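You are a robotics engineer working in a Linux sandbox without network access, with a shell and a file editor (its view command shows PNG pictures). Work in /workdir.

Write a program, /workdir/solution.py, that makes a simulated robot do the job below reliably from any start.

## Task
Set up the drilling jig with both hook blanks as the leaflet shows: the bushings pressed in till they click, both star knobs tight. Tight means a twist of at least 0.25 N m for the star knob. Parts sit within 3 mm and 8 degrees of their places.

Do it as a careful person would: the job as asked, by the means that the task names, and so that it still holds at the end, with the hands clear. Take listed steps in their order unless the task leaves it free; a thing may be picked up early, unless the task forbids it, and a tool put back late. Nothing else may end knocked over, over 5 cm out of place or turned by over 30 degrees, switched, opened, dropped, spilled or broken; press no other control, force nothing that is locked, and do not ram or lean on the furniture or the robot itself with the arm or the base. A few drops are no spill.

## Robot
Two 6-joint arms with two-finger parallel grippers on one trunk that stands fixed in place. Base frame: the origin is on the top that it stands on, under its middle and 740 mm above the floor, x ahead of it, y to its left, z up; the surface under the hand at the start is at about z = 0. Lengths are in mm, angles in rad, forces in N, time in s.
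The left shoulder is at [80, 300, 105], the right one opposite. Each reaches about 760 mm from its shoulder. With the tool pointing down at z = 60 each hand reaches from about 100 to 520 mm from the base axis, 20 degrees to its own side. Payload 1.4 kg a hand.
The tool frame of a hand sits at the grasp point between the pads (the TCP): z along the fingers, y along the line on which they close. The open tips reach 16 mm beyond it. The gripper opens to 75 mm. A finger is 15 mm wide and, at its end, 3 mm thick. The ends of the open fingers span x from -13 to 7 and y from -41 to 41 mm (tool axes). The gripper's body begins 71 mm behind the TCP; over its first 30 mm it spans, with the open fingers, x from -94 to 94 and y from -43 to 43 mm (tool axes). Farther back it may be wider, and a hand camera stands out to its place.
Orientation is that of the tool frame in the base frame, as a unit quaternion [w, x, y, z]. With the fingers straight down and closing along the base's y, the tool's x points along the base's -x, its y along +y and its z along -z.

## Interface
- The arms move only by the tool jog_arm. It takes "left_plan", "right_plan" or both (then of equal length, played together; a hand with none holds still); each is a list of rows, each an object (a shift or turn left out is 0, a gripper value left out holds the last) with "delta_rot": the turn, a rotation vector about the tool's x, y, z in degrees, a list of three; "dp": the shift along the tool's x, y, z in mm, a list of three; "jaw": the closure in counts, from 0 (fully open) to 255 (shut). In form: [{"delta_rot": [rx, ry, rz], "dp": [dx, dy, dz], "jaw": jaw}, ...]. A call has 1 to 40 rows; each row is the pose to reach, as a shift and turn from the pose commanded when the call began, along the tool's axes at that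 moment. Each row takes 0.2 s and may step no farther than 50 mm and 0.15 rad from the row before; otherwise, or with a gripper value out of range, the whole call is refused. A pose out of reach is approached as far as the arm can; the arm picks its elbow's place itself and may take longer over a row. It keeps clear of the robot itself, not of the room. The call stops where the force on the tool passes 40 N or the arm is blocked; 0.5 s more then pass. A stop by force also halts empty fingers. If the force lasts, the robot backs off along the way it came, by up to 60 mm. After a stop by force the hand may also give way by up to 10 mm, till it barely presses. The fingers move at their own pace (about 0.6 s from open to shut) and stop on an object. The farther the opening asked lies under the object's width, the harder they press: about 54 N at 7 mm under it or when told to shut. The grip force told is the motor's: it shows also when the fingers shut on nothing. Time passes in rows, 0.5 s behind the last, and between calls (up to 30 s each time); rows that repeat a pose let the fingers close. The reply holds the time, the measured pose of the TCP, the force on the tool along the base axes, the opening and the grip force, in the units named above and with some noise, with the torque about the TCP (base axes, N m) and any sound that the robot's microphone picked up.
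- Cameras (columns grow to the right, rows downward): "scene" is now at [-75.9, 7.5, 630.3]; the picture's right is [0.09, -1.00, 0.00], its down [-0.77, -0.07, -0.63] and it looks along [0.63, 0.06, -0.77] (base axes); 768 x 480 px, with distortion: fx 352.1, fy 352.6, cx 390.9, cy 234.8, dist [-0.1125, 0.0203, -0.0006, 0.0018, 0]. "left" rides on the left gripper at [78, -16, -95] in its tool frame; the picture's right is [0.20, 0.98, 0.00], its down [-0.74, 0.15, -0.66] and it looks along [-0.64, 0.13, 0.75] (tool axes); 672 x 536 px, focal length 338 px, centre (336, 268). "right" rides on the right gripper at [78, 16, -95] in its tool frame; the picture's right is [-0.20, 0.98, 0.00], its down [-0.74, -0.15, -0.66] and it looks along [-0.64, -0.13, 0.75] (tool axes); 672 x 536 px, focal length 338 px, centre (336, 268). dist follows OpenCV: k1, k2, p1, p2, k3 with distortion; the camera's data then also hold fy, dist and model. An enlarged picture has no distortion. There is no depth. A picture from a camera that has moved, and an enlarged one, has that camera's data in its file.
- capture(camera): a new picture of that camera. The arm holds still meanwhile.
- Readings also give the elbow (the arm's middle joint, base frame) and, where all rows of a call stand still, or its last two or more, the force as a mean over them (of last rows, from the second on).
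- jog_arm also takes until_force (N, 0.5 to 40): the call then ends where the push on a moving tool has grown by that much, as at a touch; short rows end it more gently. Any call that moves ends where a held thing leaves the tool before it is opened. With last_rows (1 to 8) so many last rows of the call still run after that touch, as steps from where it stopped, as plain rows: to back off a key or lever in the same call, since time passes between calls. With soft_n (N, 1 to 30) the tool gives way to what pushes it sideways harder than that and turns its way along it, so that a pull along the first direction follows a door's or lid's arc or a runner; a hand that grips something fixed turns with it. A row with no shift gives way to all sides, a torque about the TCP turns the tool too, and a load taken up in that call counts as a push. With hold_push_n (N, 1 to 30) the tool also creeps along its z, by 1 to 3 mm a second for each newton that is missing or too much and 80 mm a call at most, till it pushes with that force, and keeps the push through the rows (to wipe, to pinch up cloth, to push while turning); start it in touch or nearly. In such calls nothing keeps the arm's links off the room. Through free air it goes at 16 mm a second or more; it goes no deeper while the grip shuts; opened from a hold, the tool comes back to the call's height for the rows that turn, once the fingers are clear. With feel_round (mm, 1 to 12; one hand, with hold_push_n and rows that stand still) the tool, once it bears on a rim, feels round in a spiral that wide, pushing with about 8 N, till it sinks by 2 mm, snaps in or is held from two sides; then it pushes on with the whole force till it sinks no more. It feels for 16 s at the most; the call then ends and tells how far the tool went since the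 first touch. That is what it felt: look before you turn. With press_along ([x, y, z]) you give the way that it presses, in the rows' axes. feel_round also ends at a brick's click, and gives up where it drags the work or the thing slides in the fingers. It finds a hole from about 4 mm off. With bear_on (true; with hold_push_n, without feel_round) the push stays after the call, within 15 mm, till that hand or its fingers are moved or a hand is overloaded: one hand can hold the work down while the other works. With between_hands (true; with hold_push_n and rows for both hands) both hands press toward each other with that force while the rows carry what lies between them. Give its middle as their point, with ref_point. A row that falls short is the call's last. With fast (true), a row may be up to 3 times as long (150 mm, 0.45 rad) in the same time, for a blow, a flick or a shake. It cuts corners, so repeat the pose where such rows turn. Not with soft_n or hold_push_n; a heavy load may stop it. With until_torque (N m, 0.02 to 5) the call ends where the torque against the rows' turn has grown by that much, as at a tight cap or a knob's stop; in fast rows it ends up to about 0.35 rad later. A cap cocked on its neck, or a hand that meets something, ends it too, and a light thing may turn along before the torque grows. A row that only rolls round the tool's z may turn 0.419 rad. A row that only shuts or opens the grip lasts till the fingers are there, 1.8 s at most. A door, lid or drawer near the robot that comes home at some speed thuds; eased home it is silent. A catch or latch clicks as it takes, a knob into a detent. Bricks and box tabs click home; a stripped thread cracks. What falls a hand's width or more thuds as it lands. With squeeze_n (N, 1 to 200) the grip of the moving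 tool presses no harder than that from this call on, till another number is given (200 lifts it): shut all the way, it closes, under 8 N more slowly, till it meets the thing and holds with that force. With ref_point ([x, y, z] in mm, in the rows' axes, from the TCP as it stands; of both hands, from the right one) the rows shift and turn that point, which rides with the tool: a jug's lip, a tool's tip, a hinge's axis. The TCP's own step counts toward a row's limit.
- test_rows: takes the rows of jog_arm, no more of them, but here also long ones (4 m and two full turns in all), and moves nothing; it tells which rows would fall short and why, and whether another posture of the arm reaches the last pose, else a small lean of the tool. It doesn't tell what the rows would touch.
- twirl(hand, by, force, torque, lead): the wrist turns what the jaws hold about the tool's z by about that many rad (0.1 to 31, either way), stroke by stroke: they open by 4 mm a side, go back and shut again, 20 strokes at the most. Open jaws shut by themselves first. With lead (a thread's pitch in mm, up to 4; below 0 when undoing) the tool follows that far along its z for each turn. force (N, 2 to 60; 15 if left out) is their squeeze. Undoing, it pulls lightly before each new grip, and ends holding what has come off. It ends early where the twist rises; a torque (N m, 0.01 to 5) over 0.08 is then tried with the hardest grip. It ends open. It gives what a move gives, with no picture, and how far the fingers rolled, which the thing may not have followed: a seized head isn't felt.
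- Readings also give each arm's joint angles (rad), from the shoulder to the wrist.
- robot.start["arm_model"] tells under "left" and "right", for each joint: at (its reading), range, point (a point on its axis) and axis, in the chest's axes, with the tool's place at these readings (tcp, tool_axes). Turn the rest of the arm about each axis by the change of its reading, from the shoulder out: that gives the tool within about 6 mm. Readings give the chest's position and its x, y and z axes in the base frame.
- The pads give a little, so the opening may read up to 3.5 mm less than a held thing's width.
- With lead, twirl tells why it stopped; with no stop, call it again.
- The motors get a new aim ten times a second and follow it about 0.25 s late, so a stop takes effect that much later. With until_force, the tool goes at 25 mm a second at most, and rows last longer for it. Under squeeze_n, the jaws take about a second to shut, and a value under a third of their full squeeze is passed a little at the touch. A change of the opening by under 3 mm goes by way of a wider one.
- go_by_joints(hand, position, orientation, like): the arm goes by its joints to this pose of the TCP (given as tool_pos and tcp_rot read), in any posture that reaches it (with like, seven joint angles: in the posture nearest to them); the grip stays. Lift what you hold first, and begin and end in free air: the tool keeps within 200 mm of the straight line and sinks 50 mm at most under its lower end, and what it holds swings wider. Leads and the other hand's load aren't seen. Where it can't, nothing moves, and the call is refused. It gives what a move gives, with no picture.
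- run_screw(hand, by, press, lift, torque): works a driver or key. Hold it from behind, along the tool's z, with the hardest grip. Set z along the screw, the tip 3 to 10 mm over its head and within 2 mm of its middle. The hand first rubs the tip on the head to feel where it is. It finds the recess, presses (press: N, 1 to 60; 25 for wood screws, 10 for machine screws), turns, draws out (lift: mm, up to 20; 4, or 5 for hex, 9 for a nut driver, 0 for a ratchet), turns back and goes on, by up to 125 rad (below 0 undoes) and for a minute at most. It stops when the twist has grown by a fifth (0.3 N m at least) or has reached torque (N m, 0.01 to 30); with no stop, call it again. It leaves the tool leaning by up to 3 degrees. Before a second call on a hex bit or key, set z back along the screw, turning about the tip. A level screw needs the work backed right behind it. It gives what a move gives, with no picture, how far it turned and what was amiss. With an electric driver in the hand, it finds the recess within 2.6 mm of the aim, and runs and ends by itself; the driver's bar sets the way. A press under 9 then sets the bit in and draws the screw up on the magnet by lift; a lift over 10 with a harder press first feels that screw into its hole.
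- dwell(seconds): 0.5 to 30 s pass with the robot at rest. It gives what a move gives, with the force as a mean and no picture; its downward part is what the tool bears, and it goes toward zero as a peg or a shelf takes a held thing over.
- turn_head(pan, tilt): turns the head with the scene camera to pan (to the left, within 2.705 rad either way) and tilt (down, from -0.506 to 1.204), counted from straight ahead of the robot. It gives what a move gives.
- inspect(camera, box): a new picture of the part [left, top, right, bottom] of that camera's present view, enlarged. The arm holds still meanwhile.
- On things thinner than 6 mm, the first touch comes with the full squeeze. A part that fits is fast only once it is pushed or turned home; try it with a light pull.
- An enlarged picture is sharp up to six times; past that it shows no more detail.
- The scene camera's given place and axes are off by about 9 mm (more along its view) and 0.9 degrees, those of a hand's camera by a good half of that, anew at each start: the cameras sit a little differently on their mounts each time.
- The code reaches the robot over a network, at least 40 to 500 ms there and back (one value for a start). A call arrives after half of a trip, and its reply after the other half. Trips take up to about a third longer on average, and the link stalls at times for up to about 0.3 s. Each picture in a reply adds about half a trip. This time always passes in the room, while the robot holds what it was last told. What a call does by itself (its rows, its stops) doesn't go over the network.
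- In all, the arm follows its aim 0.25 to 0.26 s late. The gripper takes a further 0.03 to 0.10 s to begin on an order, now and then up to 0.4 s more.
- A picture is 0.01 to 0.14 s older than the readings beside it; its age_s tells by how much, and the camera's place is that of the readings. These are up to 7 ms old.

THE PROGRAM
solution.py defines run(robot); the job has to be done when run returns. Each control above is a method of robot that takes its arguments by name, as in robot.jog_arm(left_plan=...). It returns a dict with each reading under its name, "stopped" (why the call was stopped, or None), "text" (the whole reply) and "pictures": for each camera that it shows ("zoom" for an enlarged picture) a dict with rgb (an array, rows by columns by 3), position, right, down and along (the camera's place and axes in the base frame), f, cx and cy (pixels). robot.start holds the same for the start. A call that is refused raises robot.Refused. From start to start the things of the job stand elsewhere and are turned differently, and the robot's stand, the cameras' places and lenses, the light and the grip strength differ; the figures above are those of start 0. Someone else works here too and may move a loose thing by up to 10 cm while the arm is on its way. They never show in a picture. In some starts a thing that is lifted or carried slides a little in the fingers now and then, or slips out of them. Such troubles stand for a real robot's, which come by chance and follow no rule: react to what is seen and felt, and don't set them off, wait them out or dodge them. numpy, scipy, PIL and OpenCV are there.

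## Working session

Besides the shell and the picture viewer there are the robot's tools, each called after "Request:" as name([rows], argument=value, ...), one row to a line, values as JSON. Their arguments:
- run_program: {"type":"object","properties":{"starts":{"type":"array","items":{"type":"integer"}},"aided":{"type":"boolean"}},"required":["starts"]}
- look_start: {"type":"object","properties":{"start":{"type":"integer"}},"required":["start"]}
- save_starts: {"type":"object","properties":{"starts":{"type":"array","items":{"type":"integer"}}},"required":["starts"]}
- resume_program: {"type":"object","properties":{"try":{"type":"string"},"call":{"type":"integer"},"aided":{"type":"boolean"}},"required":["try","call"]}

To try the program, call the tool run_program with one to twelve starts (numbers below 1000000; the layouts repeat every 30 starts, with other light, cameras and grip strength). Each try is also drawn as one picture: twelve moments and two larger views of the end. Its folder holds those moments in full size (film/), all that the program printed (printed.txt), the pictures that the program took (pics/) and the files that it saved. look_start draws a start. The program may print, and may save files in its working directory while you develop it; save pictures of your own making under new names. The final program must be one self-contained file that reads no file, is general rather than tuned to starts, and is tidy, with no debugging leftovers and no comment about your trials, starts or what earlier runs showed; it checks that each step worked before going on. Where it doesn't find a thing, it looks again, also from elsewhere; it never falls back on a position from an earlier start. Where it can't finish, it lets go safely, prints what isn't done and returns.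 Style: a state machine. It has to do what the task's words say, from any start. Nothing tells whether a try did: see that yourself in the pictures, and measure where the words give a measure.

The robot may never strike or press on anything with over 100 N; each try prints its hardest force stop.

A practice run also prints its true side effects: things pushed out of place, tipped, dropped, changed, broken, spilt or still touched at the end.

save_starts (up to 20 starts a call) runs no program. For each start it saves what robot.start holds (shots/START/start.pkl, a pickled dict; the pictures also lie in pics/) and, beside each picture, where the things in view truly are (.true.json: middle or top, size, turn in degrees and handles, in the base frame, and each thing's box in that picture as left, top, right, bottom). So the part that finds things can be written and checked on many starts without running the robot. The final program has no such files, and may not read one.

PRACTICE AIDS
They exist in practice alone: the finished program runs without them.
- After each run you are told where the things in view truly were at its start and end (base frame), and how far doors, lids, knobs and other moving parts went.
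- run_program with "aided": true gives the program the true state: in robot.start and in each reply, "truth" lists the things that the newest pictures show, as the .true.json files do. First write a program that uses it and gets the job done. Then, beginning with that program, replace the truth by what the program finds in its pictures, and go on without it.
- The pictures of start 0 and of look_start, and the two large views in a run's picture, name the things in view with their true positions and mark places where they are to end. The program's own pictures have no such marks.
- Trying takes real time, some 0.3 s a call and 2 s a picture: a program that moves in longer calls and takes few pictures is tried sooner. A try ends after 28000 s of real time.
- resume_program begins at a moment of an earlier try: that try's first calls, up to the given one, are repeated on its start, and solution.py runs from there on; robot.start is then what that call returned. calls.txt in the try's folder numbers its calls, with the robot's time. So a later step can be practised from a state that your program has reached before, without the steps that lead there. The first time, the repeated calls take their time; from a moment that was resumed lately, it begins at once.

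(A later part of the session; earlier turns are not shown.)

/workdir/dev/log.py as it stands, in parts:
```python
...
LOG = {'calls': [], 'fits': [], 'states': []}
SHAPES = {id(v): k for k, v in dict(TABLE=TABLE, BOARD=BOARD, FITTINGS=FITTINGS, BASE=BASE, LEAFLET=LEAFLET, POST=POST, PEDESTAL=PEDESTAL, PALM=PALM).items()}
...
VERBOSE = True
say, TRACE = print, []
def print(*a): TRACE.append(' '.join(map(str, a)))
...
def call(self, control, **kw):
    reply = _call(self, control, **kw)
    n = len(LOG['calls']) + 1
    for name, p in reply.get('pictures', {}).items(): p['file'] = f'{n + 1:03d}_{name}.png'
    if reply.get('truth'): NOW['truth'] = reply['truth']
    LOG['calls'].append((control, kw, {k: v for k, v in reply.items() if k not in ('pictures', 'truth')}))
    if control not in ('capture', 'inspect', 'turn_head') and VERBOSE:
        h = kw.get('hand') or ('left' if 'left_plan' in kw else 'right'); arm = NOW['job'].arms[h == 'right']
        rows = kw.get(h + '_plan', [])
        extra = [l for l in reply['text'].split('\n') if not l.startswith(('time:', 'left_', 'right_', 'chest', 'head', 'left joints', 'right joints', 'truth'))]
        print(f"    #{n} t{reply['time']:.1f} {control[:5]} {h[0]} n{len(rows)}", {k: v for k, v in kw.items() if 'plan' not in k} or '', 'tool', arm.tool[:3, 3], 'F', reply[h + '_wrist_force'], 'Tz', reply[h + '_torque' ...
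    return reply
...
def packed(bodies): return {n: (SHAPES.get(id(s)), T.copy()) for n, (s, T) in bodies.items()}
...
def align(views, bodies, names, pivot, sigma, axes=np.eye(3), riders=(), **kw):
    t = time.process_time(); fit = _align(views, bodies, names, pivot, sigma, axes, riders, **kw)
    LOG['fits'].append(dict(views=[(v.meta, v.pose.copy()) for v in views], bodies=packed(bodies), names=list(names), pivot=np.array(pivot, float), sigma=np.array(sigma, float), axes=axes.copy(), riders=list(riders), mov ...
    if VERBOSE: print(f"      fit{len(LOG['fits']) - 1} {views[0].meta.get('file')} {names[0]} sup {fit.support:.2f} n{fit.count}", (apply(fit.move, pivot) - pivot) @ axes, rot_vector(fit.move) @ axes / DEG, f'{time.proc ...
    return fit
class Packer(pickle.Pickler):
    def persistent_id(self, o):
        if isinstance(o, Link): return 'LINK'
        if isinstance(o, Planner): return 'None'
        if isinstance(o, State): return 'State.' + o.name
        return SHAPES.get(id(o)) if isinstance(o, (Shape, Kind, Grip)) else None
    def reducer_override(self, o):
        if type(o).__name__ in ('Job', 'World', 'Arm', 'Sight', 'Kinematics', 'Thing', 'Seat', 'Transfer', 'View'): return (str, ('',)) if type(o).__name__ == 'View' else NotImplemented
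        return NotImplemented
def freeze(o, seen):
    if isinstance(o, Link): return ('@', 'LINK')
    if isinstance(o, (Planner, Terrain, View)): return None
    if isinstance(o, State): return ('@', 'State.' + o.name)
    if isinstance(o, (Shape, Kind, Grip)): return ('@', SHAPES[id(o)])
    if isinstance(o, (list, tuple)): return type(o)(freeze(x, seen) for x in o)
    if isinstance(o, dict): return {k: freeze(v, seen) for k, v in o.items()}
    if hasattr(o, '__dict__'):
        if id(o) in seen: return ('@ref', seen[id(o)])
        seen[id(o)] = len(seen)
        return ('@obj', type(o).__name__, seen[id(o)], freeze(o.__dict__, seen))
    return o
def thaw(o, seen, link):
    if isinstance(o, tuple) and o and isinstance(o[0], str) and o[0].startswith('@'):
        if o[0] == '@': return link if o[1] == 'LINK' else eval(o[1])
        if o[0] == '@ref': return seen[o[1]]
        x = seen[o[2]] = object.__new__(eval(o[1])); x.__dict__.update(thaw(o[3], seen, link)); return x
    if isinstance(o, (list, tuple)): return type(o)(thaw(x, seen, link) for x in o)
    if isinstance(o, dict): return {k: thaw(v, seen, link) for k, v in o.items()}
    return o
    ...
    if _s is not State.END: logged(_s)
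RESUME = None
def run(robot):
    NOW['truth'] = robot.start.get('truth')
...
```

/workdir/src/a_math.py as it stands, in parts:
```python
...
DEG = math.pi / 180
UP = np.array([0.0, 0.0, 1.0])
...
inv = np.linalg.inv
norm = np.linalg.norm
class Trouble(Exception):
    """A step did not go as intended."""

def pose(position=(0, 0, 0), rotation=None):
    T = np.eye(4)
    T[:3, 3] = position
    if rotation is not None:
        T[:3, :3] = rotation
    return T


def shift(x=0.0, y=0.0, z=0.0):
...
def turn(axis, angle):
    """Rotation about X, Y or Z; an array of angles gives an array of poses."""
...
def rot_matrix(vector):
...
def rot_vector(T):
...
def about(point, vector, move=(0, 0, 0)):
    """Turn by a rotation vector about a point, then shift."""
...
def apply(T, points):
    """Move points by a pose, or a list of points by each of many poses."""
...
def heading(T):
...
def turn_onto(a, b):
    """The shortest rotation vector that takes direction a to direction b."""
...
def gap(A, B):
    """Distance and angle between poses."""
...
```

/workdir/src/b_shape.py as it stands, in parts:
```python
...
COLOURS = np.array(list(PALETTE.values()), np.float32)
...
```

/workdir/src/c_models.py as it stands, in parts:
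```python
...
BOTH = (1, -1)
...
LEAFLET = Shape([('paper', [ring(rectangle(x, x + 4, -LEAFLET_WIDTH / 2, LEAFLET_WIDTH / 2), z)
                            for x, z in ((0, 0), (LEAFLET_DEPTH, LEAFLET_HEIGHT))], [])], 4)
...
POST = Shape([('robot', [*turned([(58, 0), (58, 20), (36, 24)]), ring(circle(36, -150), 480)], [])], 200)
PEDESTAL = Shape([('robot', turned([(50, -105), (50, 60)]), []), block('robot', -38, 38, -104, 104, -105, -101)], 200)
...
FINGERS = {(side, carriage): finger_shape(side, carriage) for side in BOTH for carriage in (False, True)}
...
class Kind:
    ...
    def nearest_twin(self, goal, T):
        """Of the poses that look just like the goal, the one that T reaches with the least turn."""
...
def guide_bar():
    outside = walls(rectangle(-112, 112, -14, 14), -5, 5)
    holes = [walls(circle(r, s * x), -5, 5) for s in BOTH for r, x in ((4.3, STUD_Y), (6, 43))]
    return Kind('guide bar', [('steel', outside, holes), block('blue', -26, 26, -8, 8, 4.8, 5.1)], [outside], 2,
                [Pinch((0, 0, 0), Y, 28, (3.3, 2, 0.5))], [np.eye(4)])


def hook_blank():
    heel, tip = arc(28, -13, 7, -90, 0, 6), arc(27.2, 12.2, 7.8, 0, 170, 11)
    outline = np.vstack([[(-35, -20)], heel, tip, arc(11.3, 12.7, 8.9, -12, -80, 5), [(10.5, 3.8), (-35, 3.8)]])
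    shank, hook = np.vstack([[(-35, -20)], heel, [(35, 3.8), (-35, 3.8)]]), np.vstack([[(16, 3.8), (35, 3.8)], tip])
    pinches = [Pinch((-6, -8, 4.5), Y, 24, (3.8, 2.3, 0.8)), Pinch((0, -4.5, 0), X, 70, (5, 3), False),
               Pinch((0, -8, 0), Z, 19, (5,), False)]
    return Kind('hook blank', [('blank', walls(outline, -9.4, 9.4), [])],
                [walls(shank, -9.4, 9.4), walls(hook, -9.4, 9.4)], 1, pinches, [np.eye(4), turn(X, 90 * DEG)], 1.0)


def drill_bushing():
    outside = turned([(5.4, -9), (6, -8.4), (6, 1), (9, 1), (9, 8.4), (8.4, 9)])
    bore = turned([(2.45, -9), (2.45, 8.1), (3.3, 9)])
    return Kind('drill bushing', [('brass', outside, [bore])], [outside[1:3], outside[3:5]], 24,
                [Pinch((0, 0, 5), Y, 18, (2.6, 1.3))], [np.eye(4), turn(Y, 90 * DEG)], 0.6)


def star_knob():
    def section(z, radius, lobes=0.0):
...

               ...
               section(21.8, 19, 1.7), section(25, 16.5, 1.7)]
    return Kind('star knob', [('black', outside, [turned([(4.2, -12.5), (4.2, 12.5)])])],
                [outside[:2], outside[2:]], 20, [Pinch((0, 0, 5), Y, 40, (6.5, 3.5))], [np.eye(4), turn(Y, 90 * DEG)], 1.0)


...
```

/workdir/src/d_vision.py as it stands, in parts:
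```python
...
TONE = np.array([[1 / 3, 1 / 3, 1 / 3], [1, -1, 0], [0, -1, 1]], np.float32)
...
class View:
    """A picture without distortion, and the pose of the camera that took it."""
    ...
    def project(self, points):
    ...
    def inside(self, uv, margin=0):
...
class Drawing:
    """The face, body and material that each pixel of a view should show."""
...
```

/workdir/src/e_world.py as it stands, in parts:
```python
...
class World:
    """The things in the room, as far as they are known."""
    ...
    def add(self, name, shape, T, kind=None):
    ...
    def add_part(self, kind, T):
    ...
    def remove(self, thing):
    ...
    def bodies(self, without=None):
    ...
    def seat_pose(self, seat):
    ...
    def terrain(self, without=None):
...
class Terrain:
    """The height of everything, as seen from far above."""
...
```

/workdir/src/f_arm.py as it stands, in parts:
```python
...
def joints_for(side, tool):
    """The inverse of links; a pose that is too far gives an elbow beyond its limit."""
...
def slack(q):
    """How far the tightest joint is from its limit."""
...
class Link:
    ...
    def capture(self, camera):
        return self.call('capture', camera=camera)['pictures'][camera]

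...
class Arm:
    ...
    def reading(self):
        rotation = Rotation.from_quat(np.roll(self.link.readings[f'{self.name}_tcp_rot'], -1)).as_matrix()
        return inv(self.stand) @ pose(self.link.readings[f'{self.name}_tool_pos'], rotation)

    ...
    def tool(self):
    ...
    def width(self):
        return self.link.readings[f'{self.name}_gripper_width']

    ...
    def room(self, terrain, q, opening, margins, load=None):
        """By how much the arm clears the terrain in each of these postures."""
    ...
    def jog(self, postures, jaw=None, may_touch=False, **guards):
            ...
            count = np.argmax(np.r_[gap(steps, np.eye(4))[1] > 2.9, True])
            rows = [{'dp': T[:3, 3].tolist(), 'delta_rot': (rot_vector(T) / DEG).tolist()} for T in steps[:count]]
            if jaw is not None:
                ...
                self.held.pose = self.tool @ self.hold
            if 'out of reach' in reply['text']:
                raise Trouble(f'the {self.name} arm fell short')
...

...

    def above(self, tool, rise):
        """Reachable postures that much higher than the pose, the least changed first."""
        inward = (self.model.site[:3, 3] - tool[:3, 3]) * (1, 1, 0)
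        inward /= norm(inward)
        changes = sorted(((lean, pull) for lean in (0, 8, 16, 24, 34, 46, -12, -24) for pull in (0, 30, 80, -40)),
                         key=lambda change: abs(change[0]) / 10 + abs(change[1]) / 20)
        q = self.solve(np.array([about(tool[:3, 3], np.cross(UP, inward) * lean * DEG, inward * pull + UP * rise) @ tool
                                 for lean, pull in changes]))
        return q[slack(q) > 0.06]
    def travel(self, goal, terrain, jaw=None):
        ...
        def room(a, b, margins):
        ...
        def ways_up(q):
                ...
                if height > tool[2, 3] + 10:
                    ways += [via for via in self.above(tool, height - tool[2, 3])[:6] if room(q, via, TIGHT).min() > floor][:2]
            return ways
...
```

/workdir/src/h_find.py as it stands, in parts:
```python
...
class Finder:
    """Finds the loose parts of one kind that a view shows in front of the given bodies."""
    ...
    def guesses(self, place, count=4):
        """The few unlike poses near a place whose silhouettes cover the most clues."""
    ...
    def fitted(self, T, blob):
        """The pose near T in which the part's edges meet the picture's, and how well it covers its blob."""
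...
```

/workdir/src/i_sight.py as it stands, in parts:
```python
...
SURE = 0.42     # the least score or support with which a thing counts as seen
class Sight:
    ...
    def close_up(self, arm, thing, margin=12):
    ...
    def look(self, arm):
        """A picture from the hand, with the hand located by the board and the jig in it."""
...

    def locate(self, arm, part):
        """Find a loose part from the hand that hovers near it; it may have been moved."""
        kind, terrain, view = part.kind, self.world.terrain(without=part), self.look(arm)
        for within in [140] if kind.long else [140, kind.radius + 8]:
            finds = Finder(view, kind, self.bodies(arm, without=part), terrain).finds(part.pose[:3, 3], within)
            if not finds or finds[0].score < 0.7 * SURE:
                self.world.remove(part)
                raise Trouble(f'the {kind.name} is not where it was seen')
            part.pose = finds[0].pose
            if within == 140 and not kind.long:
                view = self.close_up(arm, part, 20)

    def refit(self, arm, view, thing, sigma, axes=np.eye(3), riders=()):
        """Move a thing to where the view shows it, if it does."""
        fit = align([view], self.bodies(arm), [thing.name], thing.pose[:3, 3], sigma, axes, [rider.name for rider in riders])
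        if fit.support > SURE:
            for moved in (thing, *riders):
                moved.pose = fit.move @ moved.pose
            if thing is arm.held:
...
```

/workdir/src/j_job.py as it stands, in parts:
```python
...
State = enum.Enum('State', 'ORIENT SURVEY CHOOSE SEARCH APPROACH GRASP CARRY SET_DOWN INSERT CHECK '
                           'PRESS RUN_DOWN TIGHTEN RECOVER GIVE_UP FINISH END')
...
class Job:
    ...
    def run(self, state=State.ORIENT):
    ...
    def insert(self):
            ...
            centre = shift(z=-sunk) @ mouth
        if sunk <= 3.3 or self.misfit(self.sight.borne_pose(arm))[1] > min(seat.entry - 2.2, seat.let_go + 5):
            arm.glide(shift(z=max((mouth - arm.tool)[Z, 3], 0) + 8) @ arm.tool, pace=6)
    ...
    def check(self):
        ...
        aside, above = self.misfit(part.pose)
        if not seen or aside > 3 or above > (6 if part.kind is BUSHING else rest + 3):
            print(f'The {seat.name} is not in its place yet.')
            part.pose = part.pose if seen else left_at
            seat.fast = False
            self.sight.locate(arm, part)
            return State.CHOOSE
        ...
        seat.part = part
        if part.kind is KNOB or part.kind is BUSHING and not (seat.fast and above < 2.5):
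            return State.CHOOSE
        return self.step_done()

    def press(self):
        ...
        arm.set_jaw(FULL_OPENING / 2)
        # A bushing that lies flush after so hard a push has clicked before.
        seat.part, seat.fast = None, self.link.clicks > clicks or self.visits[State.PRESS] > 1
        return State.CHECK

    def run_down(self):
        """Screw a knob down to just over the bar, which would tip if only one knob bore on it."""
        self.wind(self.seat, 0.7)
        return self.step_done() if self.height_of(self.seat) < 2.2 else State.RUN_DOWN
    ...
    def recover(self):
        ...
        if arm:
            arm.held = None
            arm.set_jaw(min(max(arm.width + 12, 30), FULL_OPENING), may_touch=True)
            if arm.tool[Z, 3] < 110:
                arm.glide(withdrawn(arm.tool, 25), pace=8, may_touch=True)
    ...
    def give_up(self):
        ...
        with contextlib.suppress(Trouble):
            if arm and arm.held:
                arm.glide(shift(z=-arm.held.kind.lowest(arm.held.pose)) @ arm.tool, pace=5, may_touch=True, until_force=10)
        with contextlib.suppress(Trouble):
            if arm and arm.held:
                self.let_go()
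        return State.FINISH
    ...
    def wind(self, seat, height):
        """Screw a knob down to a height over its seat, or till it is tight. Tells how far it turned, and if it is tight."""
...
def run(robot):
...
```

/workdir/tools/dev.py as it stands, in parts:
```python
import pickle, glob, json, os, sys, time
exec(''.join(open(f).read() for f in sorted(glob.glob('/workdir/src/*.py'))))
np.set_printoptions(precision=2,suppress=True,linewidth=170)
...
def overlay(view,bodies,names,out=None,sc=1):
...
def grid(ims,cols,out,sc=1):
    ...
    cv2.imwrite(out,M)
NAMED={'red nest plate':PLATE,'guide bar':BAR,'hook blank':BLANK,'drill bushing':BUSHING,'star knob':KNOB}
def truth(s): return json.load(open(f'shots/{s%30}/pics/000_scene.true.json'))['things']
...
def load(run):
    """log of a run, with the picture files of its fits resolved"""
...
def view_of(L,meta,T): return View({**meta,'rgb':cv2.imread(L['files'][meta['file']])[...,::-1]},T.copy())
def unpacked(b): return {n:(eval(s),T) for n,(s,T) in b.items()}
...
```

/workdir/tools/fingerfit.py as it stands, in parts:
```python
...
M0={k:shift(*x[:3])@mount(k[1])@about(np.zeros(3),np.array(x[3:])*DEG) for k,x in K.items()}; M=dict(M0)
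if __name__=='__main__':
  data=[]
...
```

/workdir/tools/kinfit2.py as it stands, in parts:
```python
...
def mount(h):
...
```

```bash
cd /workdir; python - <<'E'
import re
def sub(f,a,b,c=1):
    s=open(f).read(); assert s.count(a)>=1,(f,a); open(f,'w').write(s.replace(a,b,c))
f='src/f_arm.py'
sub(f,'''    def above(self, tool, rise):
''','''    def above(self, tool, rise):
        postures = self.postures_above(tool, rise)
        if not len(postures):
            raise Trouble(f'the {self.name} arm cannot reach there')
        return postures[0]

    def postures_above(self, tool, rise):
''')
sub(f,"self.above(tool, height - tool[2, 3])[:6]","self.postures_above(tool, height - tool[2, 3])[:6]")
f='src/j_job.py'
s=open(f).read()
s=re.sub(r"(arm\.above\((?:[^()]|\([^()]*\))*\))\[0\]",r"\1",s); open(f,'w').write(s)
sub(f,"seat.let_go + 5)","seat.let_go + 8)")
sub(f,"self.wind(self.seat, 0.7)","self.wind(self.seat, 0.9)")
sub(f,'''        if not seen or aside > 3 or above > (6 if part.kind is BUSHING else rest + 3):
            print(f'The {seat.name} is not in its place yet.')
            part.pose = part.pose if seen else left_at
            seat.fast = False
''','''        if not seat.fast and (not seen or aside > 3 or above > rest + (7 if part.kind is BUSHING else 3)):
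            print(f'The {seat.name} is not in its place yet.')
            part.pose = part.pose if seen else left_at
''')
sub(f,'''        if part.kind is KNOB or part.kind is BUSHING and not (seat.fast and above < 2.5):
            return State.CHOOSE
''','''        # A bushing that stays flush under repeated pushes has clicked unheard.
        if part.kind is KNOB or part.kind is BUSHING and not seat.fast and above > min(self.visits[State.PRESS] - 0.5, 2.5):
            return State.CHOOSE
''')
sub(f,'''        # A bushing that lies flush after so hard a push has clicked before.
        seat.part, seat.fast = None, self.link.clicks > clicks or self.visits[State.PRESS] > 1
''','''        seat.part, seat.fast = None, self.link.clicks > clicks
''')
sub(f,"part.kind is BUSHING and not seat.fast and above > min(self.visits[State.PRESS] - 0.5, 2.5):","part.kind is BUSHING and not seat.fast and not (presses and above < min(presses, 2.5)):")
sub(f,"        # A bushing that stays flush under repeated pushes has clicked unheard.\n","        # A bushing that stays flush under the fingertips' push has clicked unheard.\n        presses = self.visits[State.PRESS]\n")
sub(f,'''        if arm:
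            arm.held = None
''','''        if arm and arm.held:
            self.world.remove(arm.held)
            arm.held = None
        if arm:
''')
f='dev/log.py'
sub(f,"    if isinstance(o, (Planner, Terrain, View)): return None\n","    if isinstance(o, (Planner, Terrain)): return None\n    if isinstance(o, Counter): return ('@', 'Counter()')\n    if isinstance(o, View): return ('@view', o.meta, o.pose.copy(), o.rgb.shape)\n")
sub(f,"        if o[0] == '@ref'","        if o[0] == '@view': return View({**o[1], 'rgb': np.zeros(o[3])}, o[2])\n        if o[0] == '@ref'")
s=open(f).read(); a=s.index("class Packer"); b=s.index("def freeze"); s=s[:a]+s[b:]
s=s.replace("{k: v for k, v in kw.items() if 'plan' not in k}","{k: v for k, v in kw.items() if 'plan' not in k and k != 'press_along'}")
s=s.replace("    if VERBOSE: print(f\"      fit","    if VERBOSE and names[0] not in ('part', 'leaflet'): print(f\"      fit")
s=s.replace("RESUME = None\n","""_finds = Finder.finds
def finds(self, *a):
    t = time.process_time(); out = _finds(self, *a)
    LOG.setdefault('finds', []).append(dict(view=(self.view.meta, self.view.pose.copy()), kind=SHAPES[id(self.kind)], bodies=packed(self.bodies), args=a, out=[(f.pose, f.score) for f in out]))
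    print(f"      find{len(LOG['finds']) - 1} {self.view.meta.get('file')} {self.kind.name} {time.process_time() - t:.1f}s", *(f"| {f.score:.2f} {f.pose[:3, 3].round(1)} t{math.degrees(math.acos(np.clip(f.pose[2, 2], -1, 1))):.0f} y{heading(f.pose) / DEG:.0f}" for f in out if f.score > .15))
    return out
Finder.finds = finds
_misfit = Job.misfit
def misfit(self, T):
    out = _misfit(self, T); print('   misfit', np.round(out, 1)); return out
Job.misfit = misfit
RESUME = None
""")
open(f,'w').write(s)
E
grep -n "above(" src/j_job.py
cat > tools/fake.py <<'E'
# offline logic test: python tools/fake.py LAYOUT [slip]   (no physics, ideal arms)
import glob,sys,json,os
exec(''.join(open(f).read() for f in sorted(glob.glob('/workdir/src/*.py'))+['/workdir/dev/log.py']))
NAMED={'red nest plate':PLATE,'guide bar':BAR,'hook blank':BLANK,'drill bushing':BUSHING,'star knob':KNOB}
class Fake:
    class Refused(Exception): pass
    def __init__(s,n,events=()):
        tr=json.load(open(f'/workdir/shots/{n}/pics/000_scene.true.json'))['things']; s.w=World(); s.events=dict(events); s.n=0; s.t=0
        b=np.array([o for o in tr if 'board' in o['name']][0]['centre'])*[1,1,0]; s.B=shift(*-b); s.rng=np.random.default_rng(n)
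        seen=list(tr)
        for cam in('left','right'):
            for o in json.load(open(f'/workdir/shots/{n}/pics/000_{cam}.true.json'))['things']:
                if all(o['centre']!=p['centre'] for p in seen): seen.append(o)
        for r in glob.glob(f'/workdir/runs/01[02]_start{n}/log.pkl'): seen=pickle.load(open(r,'rb'))['truth']
        s.w.add('post',POST,s.B)
        for side in BOTH: s.w.add(f'p{side}',PEDESTAL,s.B@shift(60,300*side,105))
        for o in seen:
            if 'leaflet' in o['name']: s.w.add('leaflet',LEAFLET,pose((o['centre']-b)*[1,1,0])@turn(Z,(o['yaw']+90)*DEG)@shift(-95))
        ter=s.w.terrain()
        for o in seen:
            if o['name'] in NAMED:
                k=NAMED[o['name']]; T=pose(o['centre']-b)@turn(Z,o['yaw']*DEG)@turn(X,o['tilt']*DEG if k.round or o['tilt']>45 else 0)
                s.w.add_part(k,shift(z=-ter.room(apply(T,k.shape.points),-2,0))@T)
        s.tool={h:s.B@shift(399,300*side,130)@turn(Y,180*DEG) for h,side in(('left',1),('right',-1))}; s.width={'left':75.,'right':75.}; s.held={}; s.tq=0
        s.mount={h:Arm(None,h,side).mount for h,side in(('left',1),('right',-1))}; s.head=(0,.86); s.start=s.reply()
    def reply(s,**kw):
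        r={'time':s.t,'stopped':None,'text':''}
        for h,T in s.tool.items():
            T=inv(s.B)@T; r.update({h+'_tool_pos':T[:3,3].tolist(),h+'_tcp_rot':np.roll(Rotation.from_matrix(T[:3,:3]).as_quat(),1).tolist(),h+'_gripper_width':round(s.width[h],1),h+'_wrist_force':[0,0,0],h+'_torque':[0,0,round(s.tq,2)],h+'_grasp_force':0})
        return {**r,**kw}
    def turn_head(s,pan,tilt): s.head=(pan,tilt); return s.reply()
    def capture(s,camera): return {'pictures':{camera:s.shot(camera,None)},'text':'','stopped':None}
    def inspect(s,camera,box): return {'pictures':{'zoom':s.shot(camera,box)},'text':'','stopped':None}
    def shot(s,cam,box):
        W,H,f=(768,480,352) if cam=='scene' else (672,536,338); cx,cy=W/2,H/2; bodies=s.w.bodies()
        if cam=='scene': T=s.B@shift(-76,7,630)@turn(Z,s.head[0])@turn(Y,s.head[1])@pose((0,0,0),np.array([[0,0,1],[-1,0,0],[0,-1,0.]]))
        else:
            T=s.tool[cam]@s.mount[cam]; side=1 if cam=='left' else -1
            bodies.update({f'f{k}':(FINGERS[k,k==side],s.tool[cam]@shift(y=k*s.width[cam]/2)) for k in BOTH})
        if box: z=W/(box[2]-box[0]); f*=z; cx=(cx-box[0])*z; cy=(cy-box[1])*z
        p=dict(rgb=np.zeros((H,W,3)),f=f,cx=cx,cy=cy); v=View(p,T); d=Drawing(v,bodies)
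        n=d.planes@T[:3,:3].T; n/=-norm(n,axis=1)[:,None]-1e-12; tone=COLOURS[d.materials,:3].copy(); tone[:,0]+=0.35*(n@np.array([-.3,.3,.9])-.8)
        rgb=np.exp(tone@inv(TONE).T)[d.face]-8; Tb=inv(s.B)@T
        return {**p,'rgb':np.clip(cv2.GaussianBlur(rgb,(0,0),.7)+s.rng.normal(size=rgb.shape)*2,0,255).astype(np.uint8),'position':Tb[:3,3],'right':Tb[:3,0],'down':Tb[:3,1],'along':Tb[:3,2]}
    def seat_of(s,part):
        for seat in s.w.seats:
            if seat.kind is part.kind and (seat.host=='base' or any(o.name==seat.host and o.part for o in s.w.seats)):
                G=s.w.seat_pose(seat)
                if norm((G-part.pose)[:2,3])<1.6 and part.pose[2,3]<G[2,3]+seat.entry+8 and part.pose[2,2]>.98: return seat,G
        return None,None
    def jog_arm(s,left_plan=None,right_plan=None,hold_push_n=None,until_torque=None,fast=False,**kw):
        h='left' if left_plan else 'right'; rows=left_plan or right_plan; T0=s.tool[h]; out={}; s.n+=1; s.t+=.2*len(rows)+.5; side=1 if h=='left' else -1
        Ts=[T0@pose(r['dp'],rot_matrix(np.array(r['delta_rot'])*DEG)) for r in rows]; assert 0<len(rows)<=40
        d,a=gap(np.array([T0,*Ts[:-1]]),np.array(Ts))
        if d.max()>50*(3 if fast else 1) or a.max()>.15*(3 if fast else 1): raise s.Refused(f'row too long {d.max()} {a.max()}')
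        ev=s.events.get(s.n)
        if 'jaw' in rows[0]:
            want=75*(1-rows[0]['jaw']/255)
            if h in s.held and want>s.width[h]+2:
                p,_=s.held.pop(h); seat,G=s.seat_of(p); s.tq=0
                if seat: seat.part=p; p.pose=shift(z=min(p.pose[2,3]-G[2,3],7.3) if p.kind is KNOB else 0)@p.kind.nearest_twin(G,p.pose)
                else: s.settle(p)
            if h not in s.held:
                for p in s.w.things.values():
                    if p.kind and want<s.width[h]:
                        P=apply(inv(T0)@p.pose,p.shape.points); P=P[(np.abs(P[:,0]+2)<9)&(P[:,2]<16)&(P[:,2]>-10)&(np.abs(P[:,1])<s.width[h]/2+1)]
                        if len(P) and np.ptp(P[:,1])>want+1:
                            s.held[h]=(p,shift(y=-(P[:,1].max()+P[:,1].min())/2)@inv(T0)@p.pose); want=np.ptp(P[:,1])-1
                s.width[h]=want
        for T in Ts:
            if slack(joints_for(side,inv(s.B@shift(60,300*side,105))@T))<-.02: out['text']='out of reach'; break
            prev=s.tool[h]; s.tool[h]=T
            if h in s.held:
                p,hold=s.held[h]; on=any(x.part is p for x in s.w.seats) and p.kind is KNOB
                if on:
                    ang=rot_vector(T@inv(prev))[2]; p.pose=shift(z=ang*1.25/2/math.pi)@p.pose@turn(Z,ang)
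                    if p.pose[2,3]<70.5:
                        s.tq+=-ang*9 if not until_torque else .2; p.pose[2,3]=70.5
                        if until_torque: out['stopped']='torque'; break
                else:
                    p.pose=T@hold
                    for x in s.w.seats:
                        if x.part is p: x.part=None
        if h in s.held and hold_push_n:
            p,hold=s.held[h]; seat,G=s.seat_of(p)
            if seat and s.rng.random()<.7: dz=G[2,3]+seat.let_go-p.pose[2,3]; out['heard']='snap' if hold_push_n>20 and s.rng.random()<.5 else None
            else: dz=-s.w.terrain(p).room(apply(p.pose,p.shape.points),0,0)-1
            s.tool[h]=shift(z=dz)@s.tool[h]; p.pose=s.tool[h]@hold
        elif hold_push_n:
            s.tool[h]=shift(z=-6*(hold_push_n<10))@s.tool[h]; out['heard']='snap' if hold_push_n>20 else None
        if h in s.held and len(rows)>6 and not hold_push_n and not until_torque and s.events.get('slip',0)>s.rng.random():
            p,_=s.held.pop(h); s.width[h]=0; p.pose=shift(-60,-50)@p.pose; s.settle(p); out['stopped']='the held thing left the tool'
        return s.reply(**out)
    def settle(s,p):
        for ax in ([Z] if p.kind.round else [Y,Z]):
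            t=turn_onto(p.pose[:3,ax],UP*np.sign(p.pose[2,ax]))
            if norm(t)<.5: p.pose=about(p.pose[:3,3],t)@p.pose
        p.pose=shift(z=-s.w.terrain(p).room(apply(p.pose,p.shape.points),-2,0))@p.pose
if __name__=='__main__':
    os.makedirs(f'/tmp/fake{sys.argv[1]}',exist_ok=True); os.chdir(f'/tmp/fake{sys.argv[1]}'); t=time.time()
    r=Fake(int(sys.argv[1]),{'slip':float(sys.argv[2])} if len(sys.argv)>2 else {}); run(r)
    say(f'sim {r.t:.0f}s real {time.time()-t:.0f}s pictures',sum(c[0] in('capture','inspect') for c in LOG['calls']),[s.name for s in r.w.seats if not s.part])
E
export OMP_NUM_THREADS=1 OPENBLAS_NUM_THREADS=1; python tools/fake.py 0; grep "^==" /tmp/fake0/trace.txt | cut -c1-100 | tail -5
```

```text
25:    return arm.above(foot @ turn(Z, bearing) @ shift(radius, 0, height) @ turn(Z, spin) @ turn(Y, 180 * DEG), 0)
108:        arm.travel(arm.above(earlier.pick, part.kind.clearance(part.pose) + 35), self.world.terrain(), earlier.grip.opening)
140:        arm.travel(arm.above(goal, 8), self.world.terrain(without=self.part))
205:        arm.travel(arm.above(tool, 25), self.world.terrain(), 0)
301:        arm.follow([arm.above(arm.tool, 20)])
349:        self.use(arm).travel(arm.above(knob.pose @ stroke[0], 35), self.world.terrain(), KNOB_OPENING)
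ere it was seen / approach: the nest plate is not where it was seen / approach: the nest plate is not where it was seen / approach: the nest plate is not where it was seen / approach: the nest plate is not where it was seen / approach: the nest plate is not where it was seen / approach: the nest plate is not where it was seen / approach: the nest plate is not where it was seen / approach: the nest plate is not where it was seen / approach: the nest plate is not where it was seen / approach: the nest plate is not where it was seen / approach: the nest plate is not where it was seen / Not done: the nest plate is not in place; the left blank is not in place; the right blank is not in place; the
sim 136s real 93s pictures 63 ['nest plate', 'left blank', 'right blank', 'guide bar', 'left bushing', 'right bushing', 'left knob', 'right knob']
== [54] call 123 t128 CHOOSE nest plate 
== [55] call 123 t128 APPROACH nest plate left lean 8 cost 1.4 final True
== [56] call 125 t131 RECOVER nest plate 
== [57] call 127 t133 GIVE_UP nest plate 
== [58] call 127 t133 FINISH nest plate 
```

```bash
cd /workdir; sed -n 20,62p /tmp/fake0/trace.txt | cut -c1-200
```

```text
      find2 020_zoom.png nest plate 0.0s
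      find3 018_zoom.png hook blank 0.4s | 0.96 [-159.1   86.5   20.4] t0 y-14 | 0.94 [ 71.5 376.7   9.3] t0 y-16
      find4 019_zoom.png hook blank 0.6s | 0.96 [ 71.4 376.4   9.5] t0 y-17 | 0.92 [-158.7   86.5   20.3] t0 y-14 | 0.24 [ -80.5 -175.7   37. ] t97 y-176
      find5 020_zoom.png hook blank 0.2s | 0.25 [ -80.2 -175.7   36.4] t96 y-177
      find6 018_zoom.png guide bar 0.0s
      find7 019_zoom.png guide bar 0.2s | 0.89 [  -0.5 -180.    24.1] t0 y-0
      find8 020_zoom.png guide bar 0.2s | 0.95 [  -0.3 -179.8   23.9] t0 y-0
      find9 018_zoom.png drill bushing 0.0s
      find10 019_zoom.png drill bushing 0.4s | 0.89 [106.1 -39.2  20.1] t0 y-8 | 0.88 [   9.2 -325.6   20. ] t0 y-8
      find11 020_zoom.png drill bushing 0.3s | 0.89 [   9.3 -325.5   20. ] t0 y-8 | 0.86 [106.3 -39.3  19.9] t0 y-6
      find12 018_zoom.png star knob 0.0s
      find13 019_zoom.png star knob 0.3s | 0.79 [118.  -98.5  30.8] t75 y179
      find14 020_zoom.png star knob 0.4s | 0.88 [-149.7 -350.8   12.6] t0 y1 | 0.80 [108.6 -97.3  33.3] t105 y167
== [2] call 19 t26 CHOOSE  
== [3] call 19 t26 APPROACH nest plate left lean 8 cost 1.4 final True
    #20 t29.3 jog_a l n12  tool [ -3.57 199.52  88.74] F [0, 0, 0] Tz 0 w 65.0 0  
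      fit84 022_left.png board sup 0.95 n411 [ 1.47 -0.67 -0.46] [-0.12  0.19 -0.09] 0.1s
      find15 022_left.png nest plate 0.3s
approach: the nest plate is not where it was seen
== [4] call 21 t29 RECOVER nest plate 
    #22 t30.0 jog_a l n1  tool [ -5.04 200.19  89.19] F [0, 0, 0] Tz 0 w 75.0 0  
    #23 t31.3 jog_a l n4  tool [ -5.04 200.14 114.19] F [0, 0, 0] Tz 0 w 75.0 0  
== [5] call 23 t31 SURVEY nest plate 
    #24 t34.2 jog_a l n12  tool [166.18 252.13 378.64] F [0, 0, 0] Tz 0 w 75.0 0  
      find16 026_zoom.png nest plate 0.2s | 0.94 [  0.5 199.6  23. ] t0 y-0
      find17 027_zoom.png nest plate 0.2s | 0.95 [  0.4 199.5  23.1] t0 y-0
      find18 028_zoom.png nest plate 0.0s
      find19 026_zoom.png hook blank 0.4s | 0.96 [-159.1   86.5   20.5] t0 y-14 | 0.93 [ 71.5 376.7   9.3] t0 y-16
      find20 027_zoom.png hook blank 0.6s | 0.96 [ 71.5 376.4   9.4] t0 y-17 | 0.93 [-158.7   86.5   20.4] t0 y-14 | 0.23 [ -80.4 -175.6   37. ] t97 y-176
      find21 028_zoom.png hook blank 0.2s | 0.25 [ -79.7 -175.9   35.9] t96 y-177
      find22 026_zoom.png guide bar 0.0s
      find23 027_zoom.png guide bar 0.2s | 0.89 [  -0.4 -180.    24. ] t0 y-0
      find24 028_zoom.png guide bar 0.2s | 0.97 [  -0.3 -179.8   23.9] t0 y-0
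      find25 026_zoom.png drill bushing 0.0s
      find26 027_zoom.png drill bushing 0.4s | 0.86 [105.  -39.2  21.3] t101 y-147 | 0.84 [   9.3 -325.7   19.9] t0 y-8
      find27 028_zoom.png drill bushing 0.3s | 0.90 [   9.3 -325.5   20. ] t0 y-8 | 0.86 [106.3 -39.3  19.9] t0 y-6
      find28 026_zoom.png star knob 0.0s
      find29 027_zoom.png star knob 0.3s | 0.77 [117.9 -98.5  30.8] t76 y-179
      find30 028_zoom.png star knob 0.5s | 0.91 [-149.6 -350.9   12.4] t0 y1 | 0.81 [108.6 -97.3  33.4] t106 y168
== [6] call 27 t34 CHOOSE nest plate 
== [7] call 27 t34 APPROACH nest plate left lean 8 cost 1.4 final True
    #28 t37.1 jog_a l n12  tool [ -3.57 199.52  88.75] F [0, 0, 0] Tz 0 w 65.0 0  
      fit157 030_left.png board sup 0.94 n407 [-0.14  0.31 -0.14] [-0.04 -0.11 -0.04] 0.1s
```

```bash
cd /workdir; python - <<'E'
def sub(f,a,b,c=1):
    s=open(f).read(); assert s.count(a)>=1,(f,a); open(f,'w').write(s.replace(a,b,c))
f='src/i_sight.py'
s=open(f).read(); a=s.index("    def locate(self, arm, part):"); b=s.index("    def refit(")
s=s[:a]+'''    def locate(self, arm, part):
        """Find a loose part from the hand that hovers near it; it may have been moved."""
        def find(view, within):
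            finder = Finder(view, part.kind, self.bodies(arm, without=part), self.world.terrain(without=part))
            finds = [find for find in finder.finds(part.pose[:3, 3], within) if find.score > 0.7 * SURE]
            part.pose = finds[0].pose if finds else part.pose
            return bool(finds)

        view = self.look(arm)
        if part.kind.long:
            seen = self.refit(arm, view, part, (3, 3, 0.3, 0.1, 0.2, 1.5), part.pose[:3, :3])
        else:
            seen = find(view, 140) and find(self.close_up(arm, part, 20), part.kind.radius + 8)
        if not seen:
            self.world.remove(part)
            raise Trouble(f'the {part.kind.name} is not where it was seen')

'''+s[b:]
open(f,'w').write(s)
E
cat > tools/survey.py <<'E'
exec(open('/workdir/tools/dev.py').read())
ims=[]; kind=eval(sys.argv[1]); name=[n for n,k in NAMED.items() if k is kind][0]
for r in ([glob.glob(f'runs/01[02]_start{a}')[0] for a in sys.argv[2:]] or sorted(glob.glob('runs/01[02]_*'))):
    L=load(r); b=np.array([o for o in L['truth'] if 'board' in o['name']][0]['centre'])*[1,1,0]
    tr=[o for o in L['truth'] if o['name']==name]
    for meta,T,bod in L['survey'][1:]:
        v=view_of(L,meta,T); bodies={n:x for n,x in unpacked(bod).items() if 'limb' not in n}
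        F=Finder(v,kind,bodies,Terrain(bodies))
        for o in tr:
            c=o['centre']-b; uv,_=v.project(c)
            if not v.inside(uv,30): continue
            n,lab=cv2.connectedComponents(cv2.morphologyEx((F.clues>.4).astype(np.uint8),cv2.MORPH_OPEN,np.ones((3,3)))); w=lab[int(uv[1])-6:int(uv[1])+6,int(uv[0])-6:int(uv[0])+6]; k=np.bincount(w[w>0],minlength=1).argmax()
            out=[]; row=[]
            for G in F.guesses(c):
                f=F.fitted(G,lab==k); out.append(f"t{math.degrees(math.acos(G[2,2])):.0f}>{math.degrees(math.acos(np.clip(f.pose[2,2],-1,1))):.0f} {f.score:.2f}")
                im=overlay(v,{**bodies,'p':(kind.shape,f.pose)},['p'],sc=3); u0,v0=(uv*3).astype(int); row.append(cv2.getRectSubPix(im,(170,170),(float(u0),float(v0))))
            print(r,o['tilt'],' | '.join(out)); ims+=row
grid(ims[:64],8,'/tmp/m.png',1)
E
python tools/survey.py KNOB 0 1 9 13 19 2
```

```text
runs/010_start0 0 t0>0 0.36 | t75>76 0.64 | t100>101 0.64 | t155>164 0.65
runs/010_start0 0 t0>0 0.41 | t75>76 0.67 | t100>99 0.66 | t155>165 0.60
runs/012_start1 53 t0>12 0.58 | t50>54 0.57 | t125>131 0.50 | t155>152 0.50
runs/012_start9 0 t0>0 0.45 | t155>143 0.57 | t50>43 0.51 | t50>43 0.45
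runs/012_start9 90 t0>24 0.65 | t100>93 0.48 | t125>132 0.52 | t50>42 0.50
runs/012_start13 0 t0>0 0.91 | t50>26 0.68 | t125>129 0.71 | t155>154 0.80
runs/012_start13 0 t0>0 0.91 | t50>37 0.56 | t125>132 0.66 | t75>69 0.79
runs/012_start13 0 t0>0 0.87 | t125>128 0.70 | t50>25 0.69 | t155>153 0.69
runs/012_start19 0 t0>0 0.41 | t100>80 0.52 | t75>89 0.55 | t155>170 0.56
runs/012_start19 0 t0>0 0.75 | t155>154 0.63 | t50>42 0.49 | t100>96 0.44
runs/012_start19 0 t0>0 0.51 | t100>85 0.63 | t75>88 0.55 | t155>168 0.56
runs/012_start2 90 t0>0 0.47 | t100>91 0.73 | t50>41 0.36 | t155>152 0.52
runs/012_start2 0 t0>0 0.74 | t125>134 0.41 | t50>46 0.42 | t100>97 0.51
```

View /tmp/m.png

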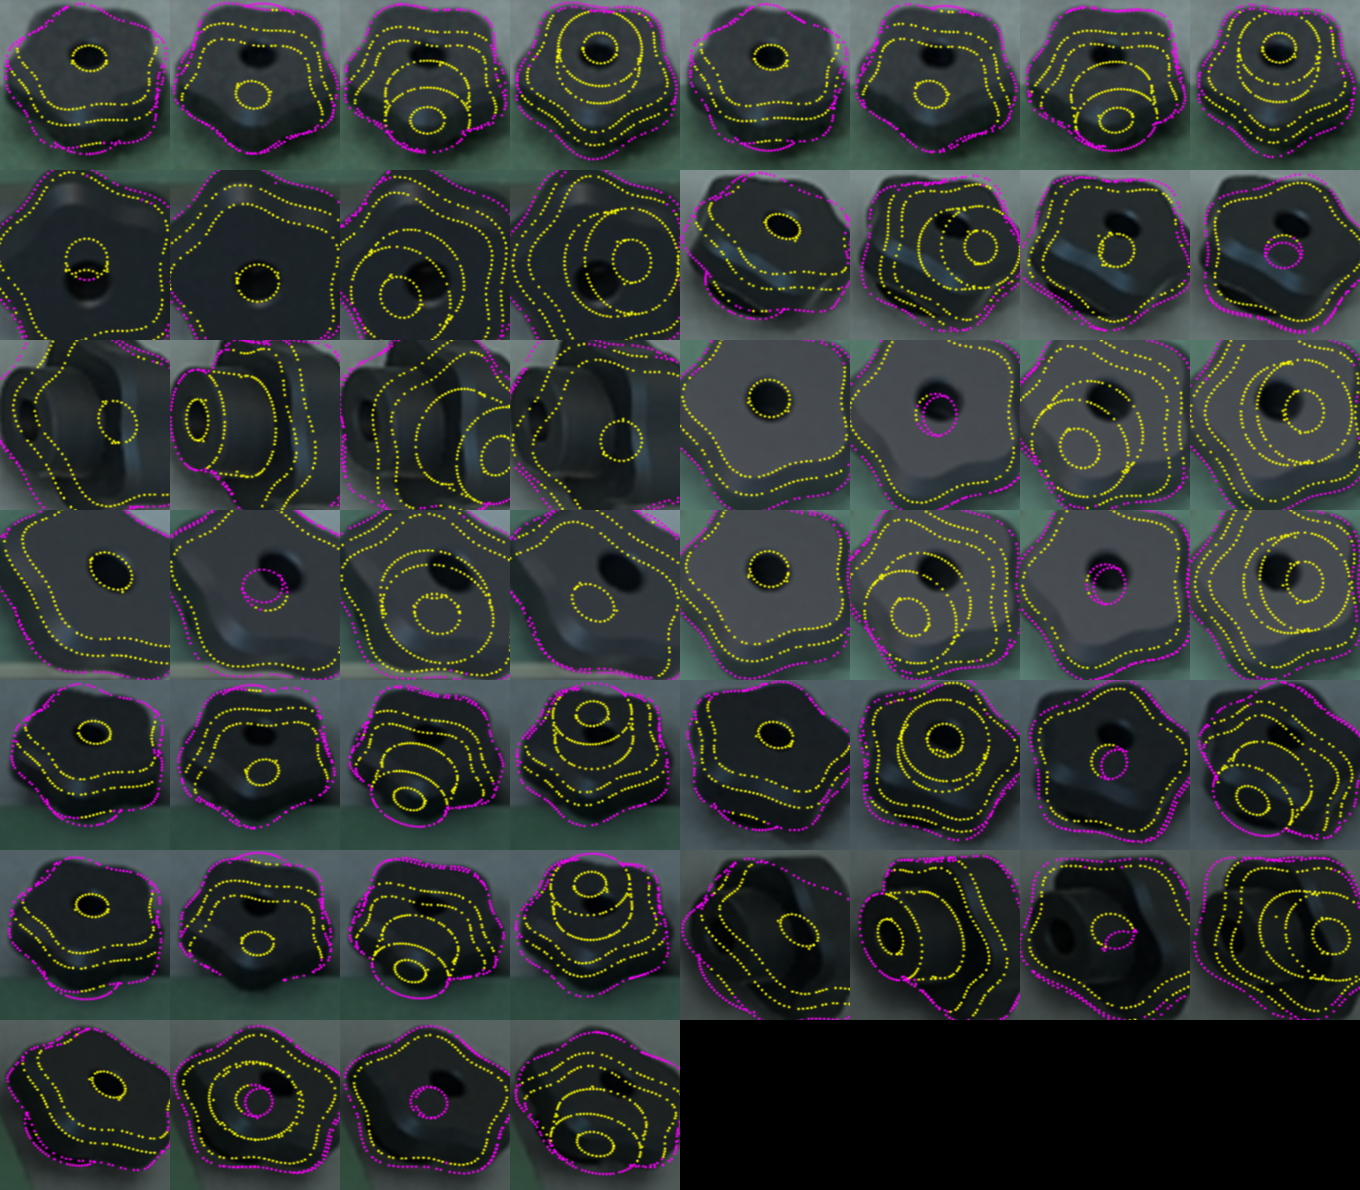

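```bash
cd /workdir; wc -l src/*.py dev/*.py tools/*.py
```

```text
   101 src/a_math.py
   121 src/b_shape.py
   244 src/c_models.py
   267 src/d_vision.py
    77 src/e_world.py
   284 src/f_arm.py
   133 src/g_plan.py
   142 src/h_find.py
   155 src/i_sight.py
   390 src/j_job.py
    23 dev/aided.py
   104 dev/log.py
    26 dev/x_data.py
    28 dev/x_ins.py
    48 dev/x_knob.py
     6 tools/build.py
    69 tools/bundle.py
    35 tools/dev.py
   102 tools/fake.py
    54 tools/fingerfit.py
     3 tools/fits.py
    44 tools/geom.py
    23 tools/kincheck.py
    35 tools/kinfit.py
    38 tools/kinfit2.py
    15 tools/mont.py
     6 tools/resume.py
    11 tools/summ.py
    18 tools/survey.py
  2602 total
```

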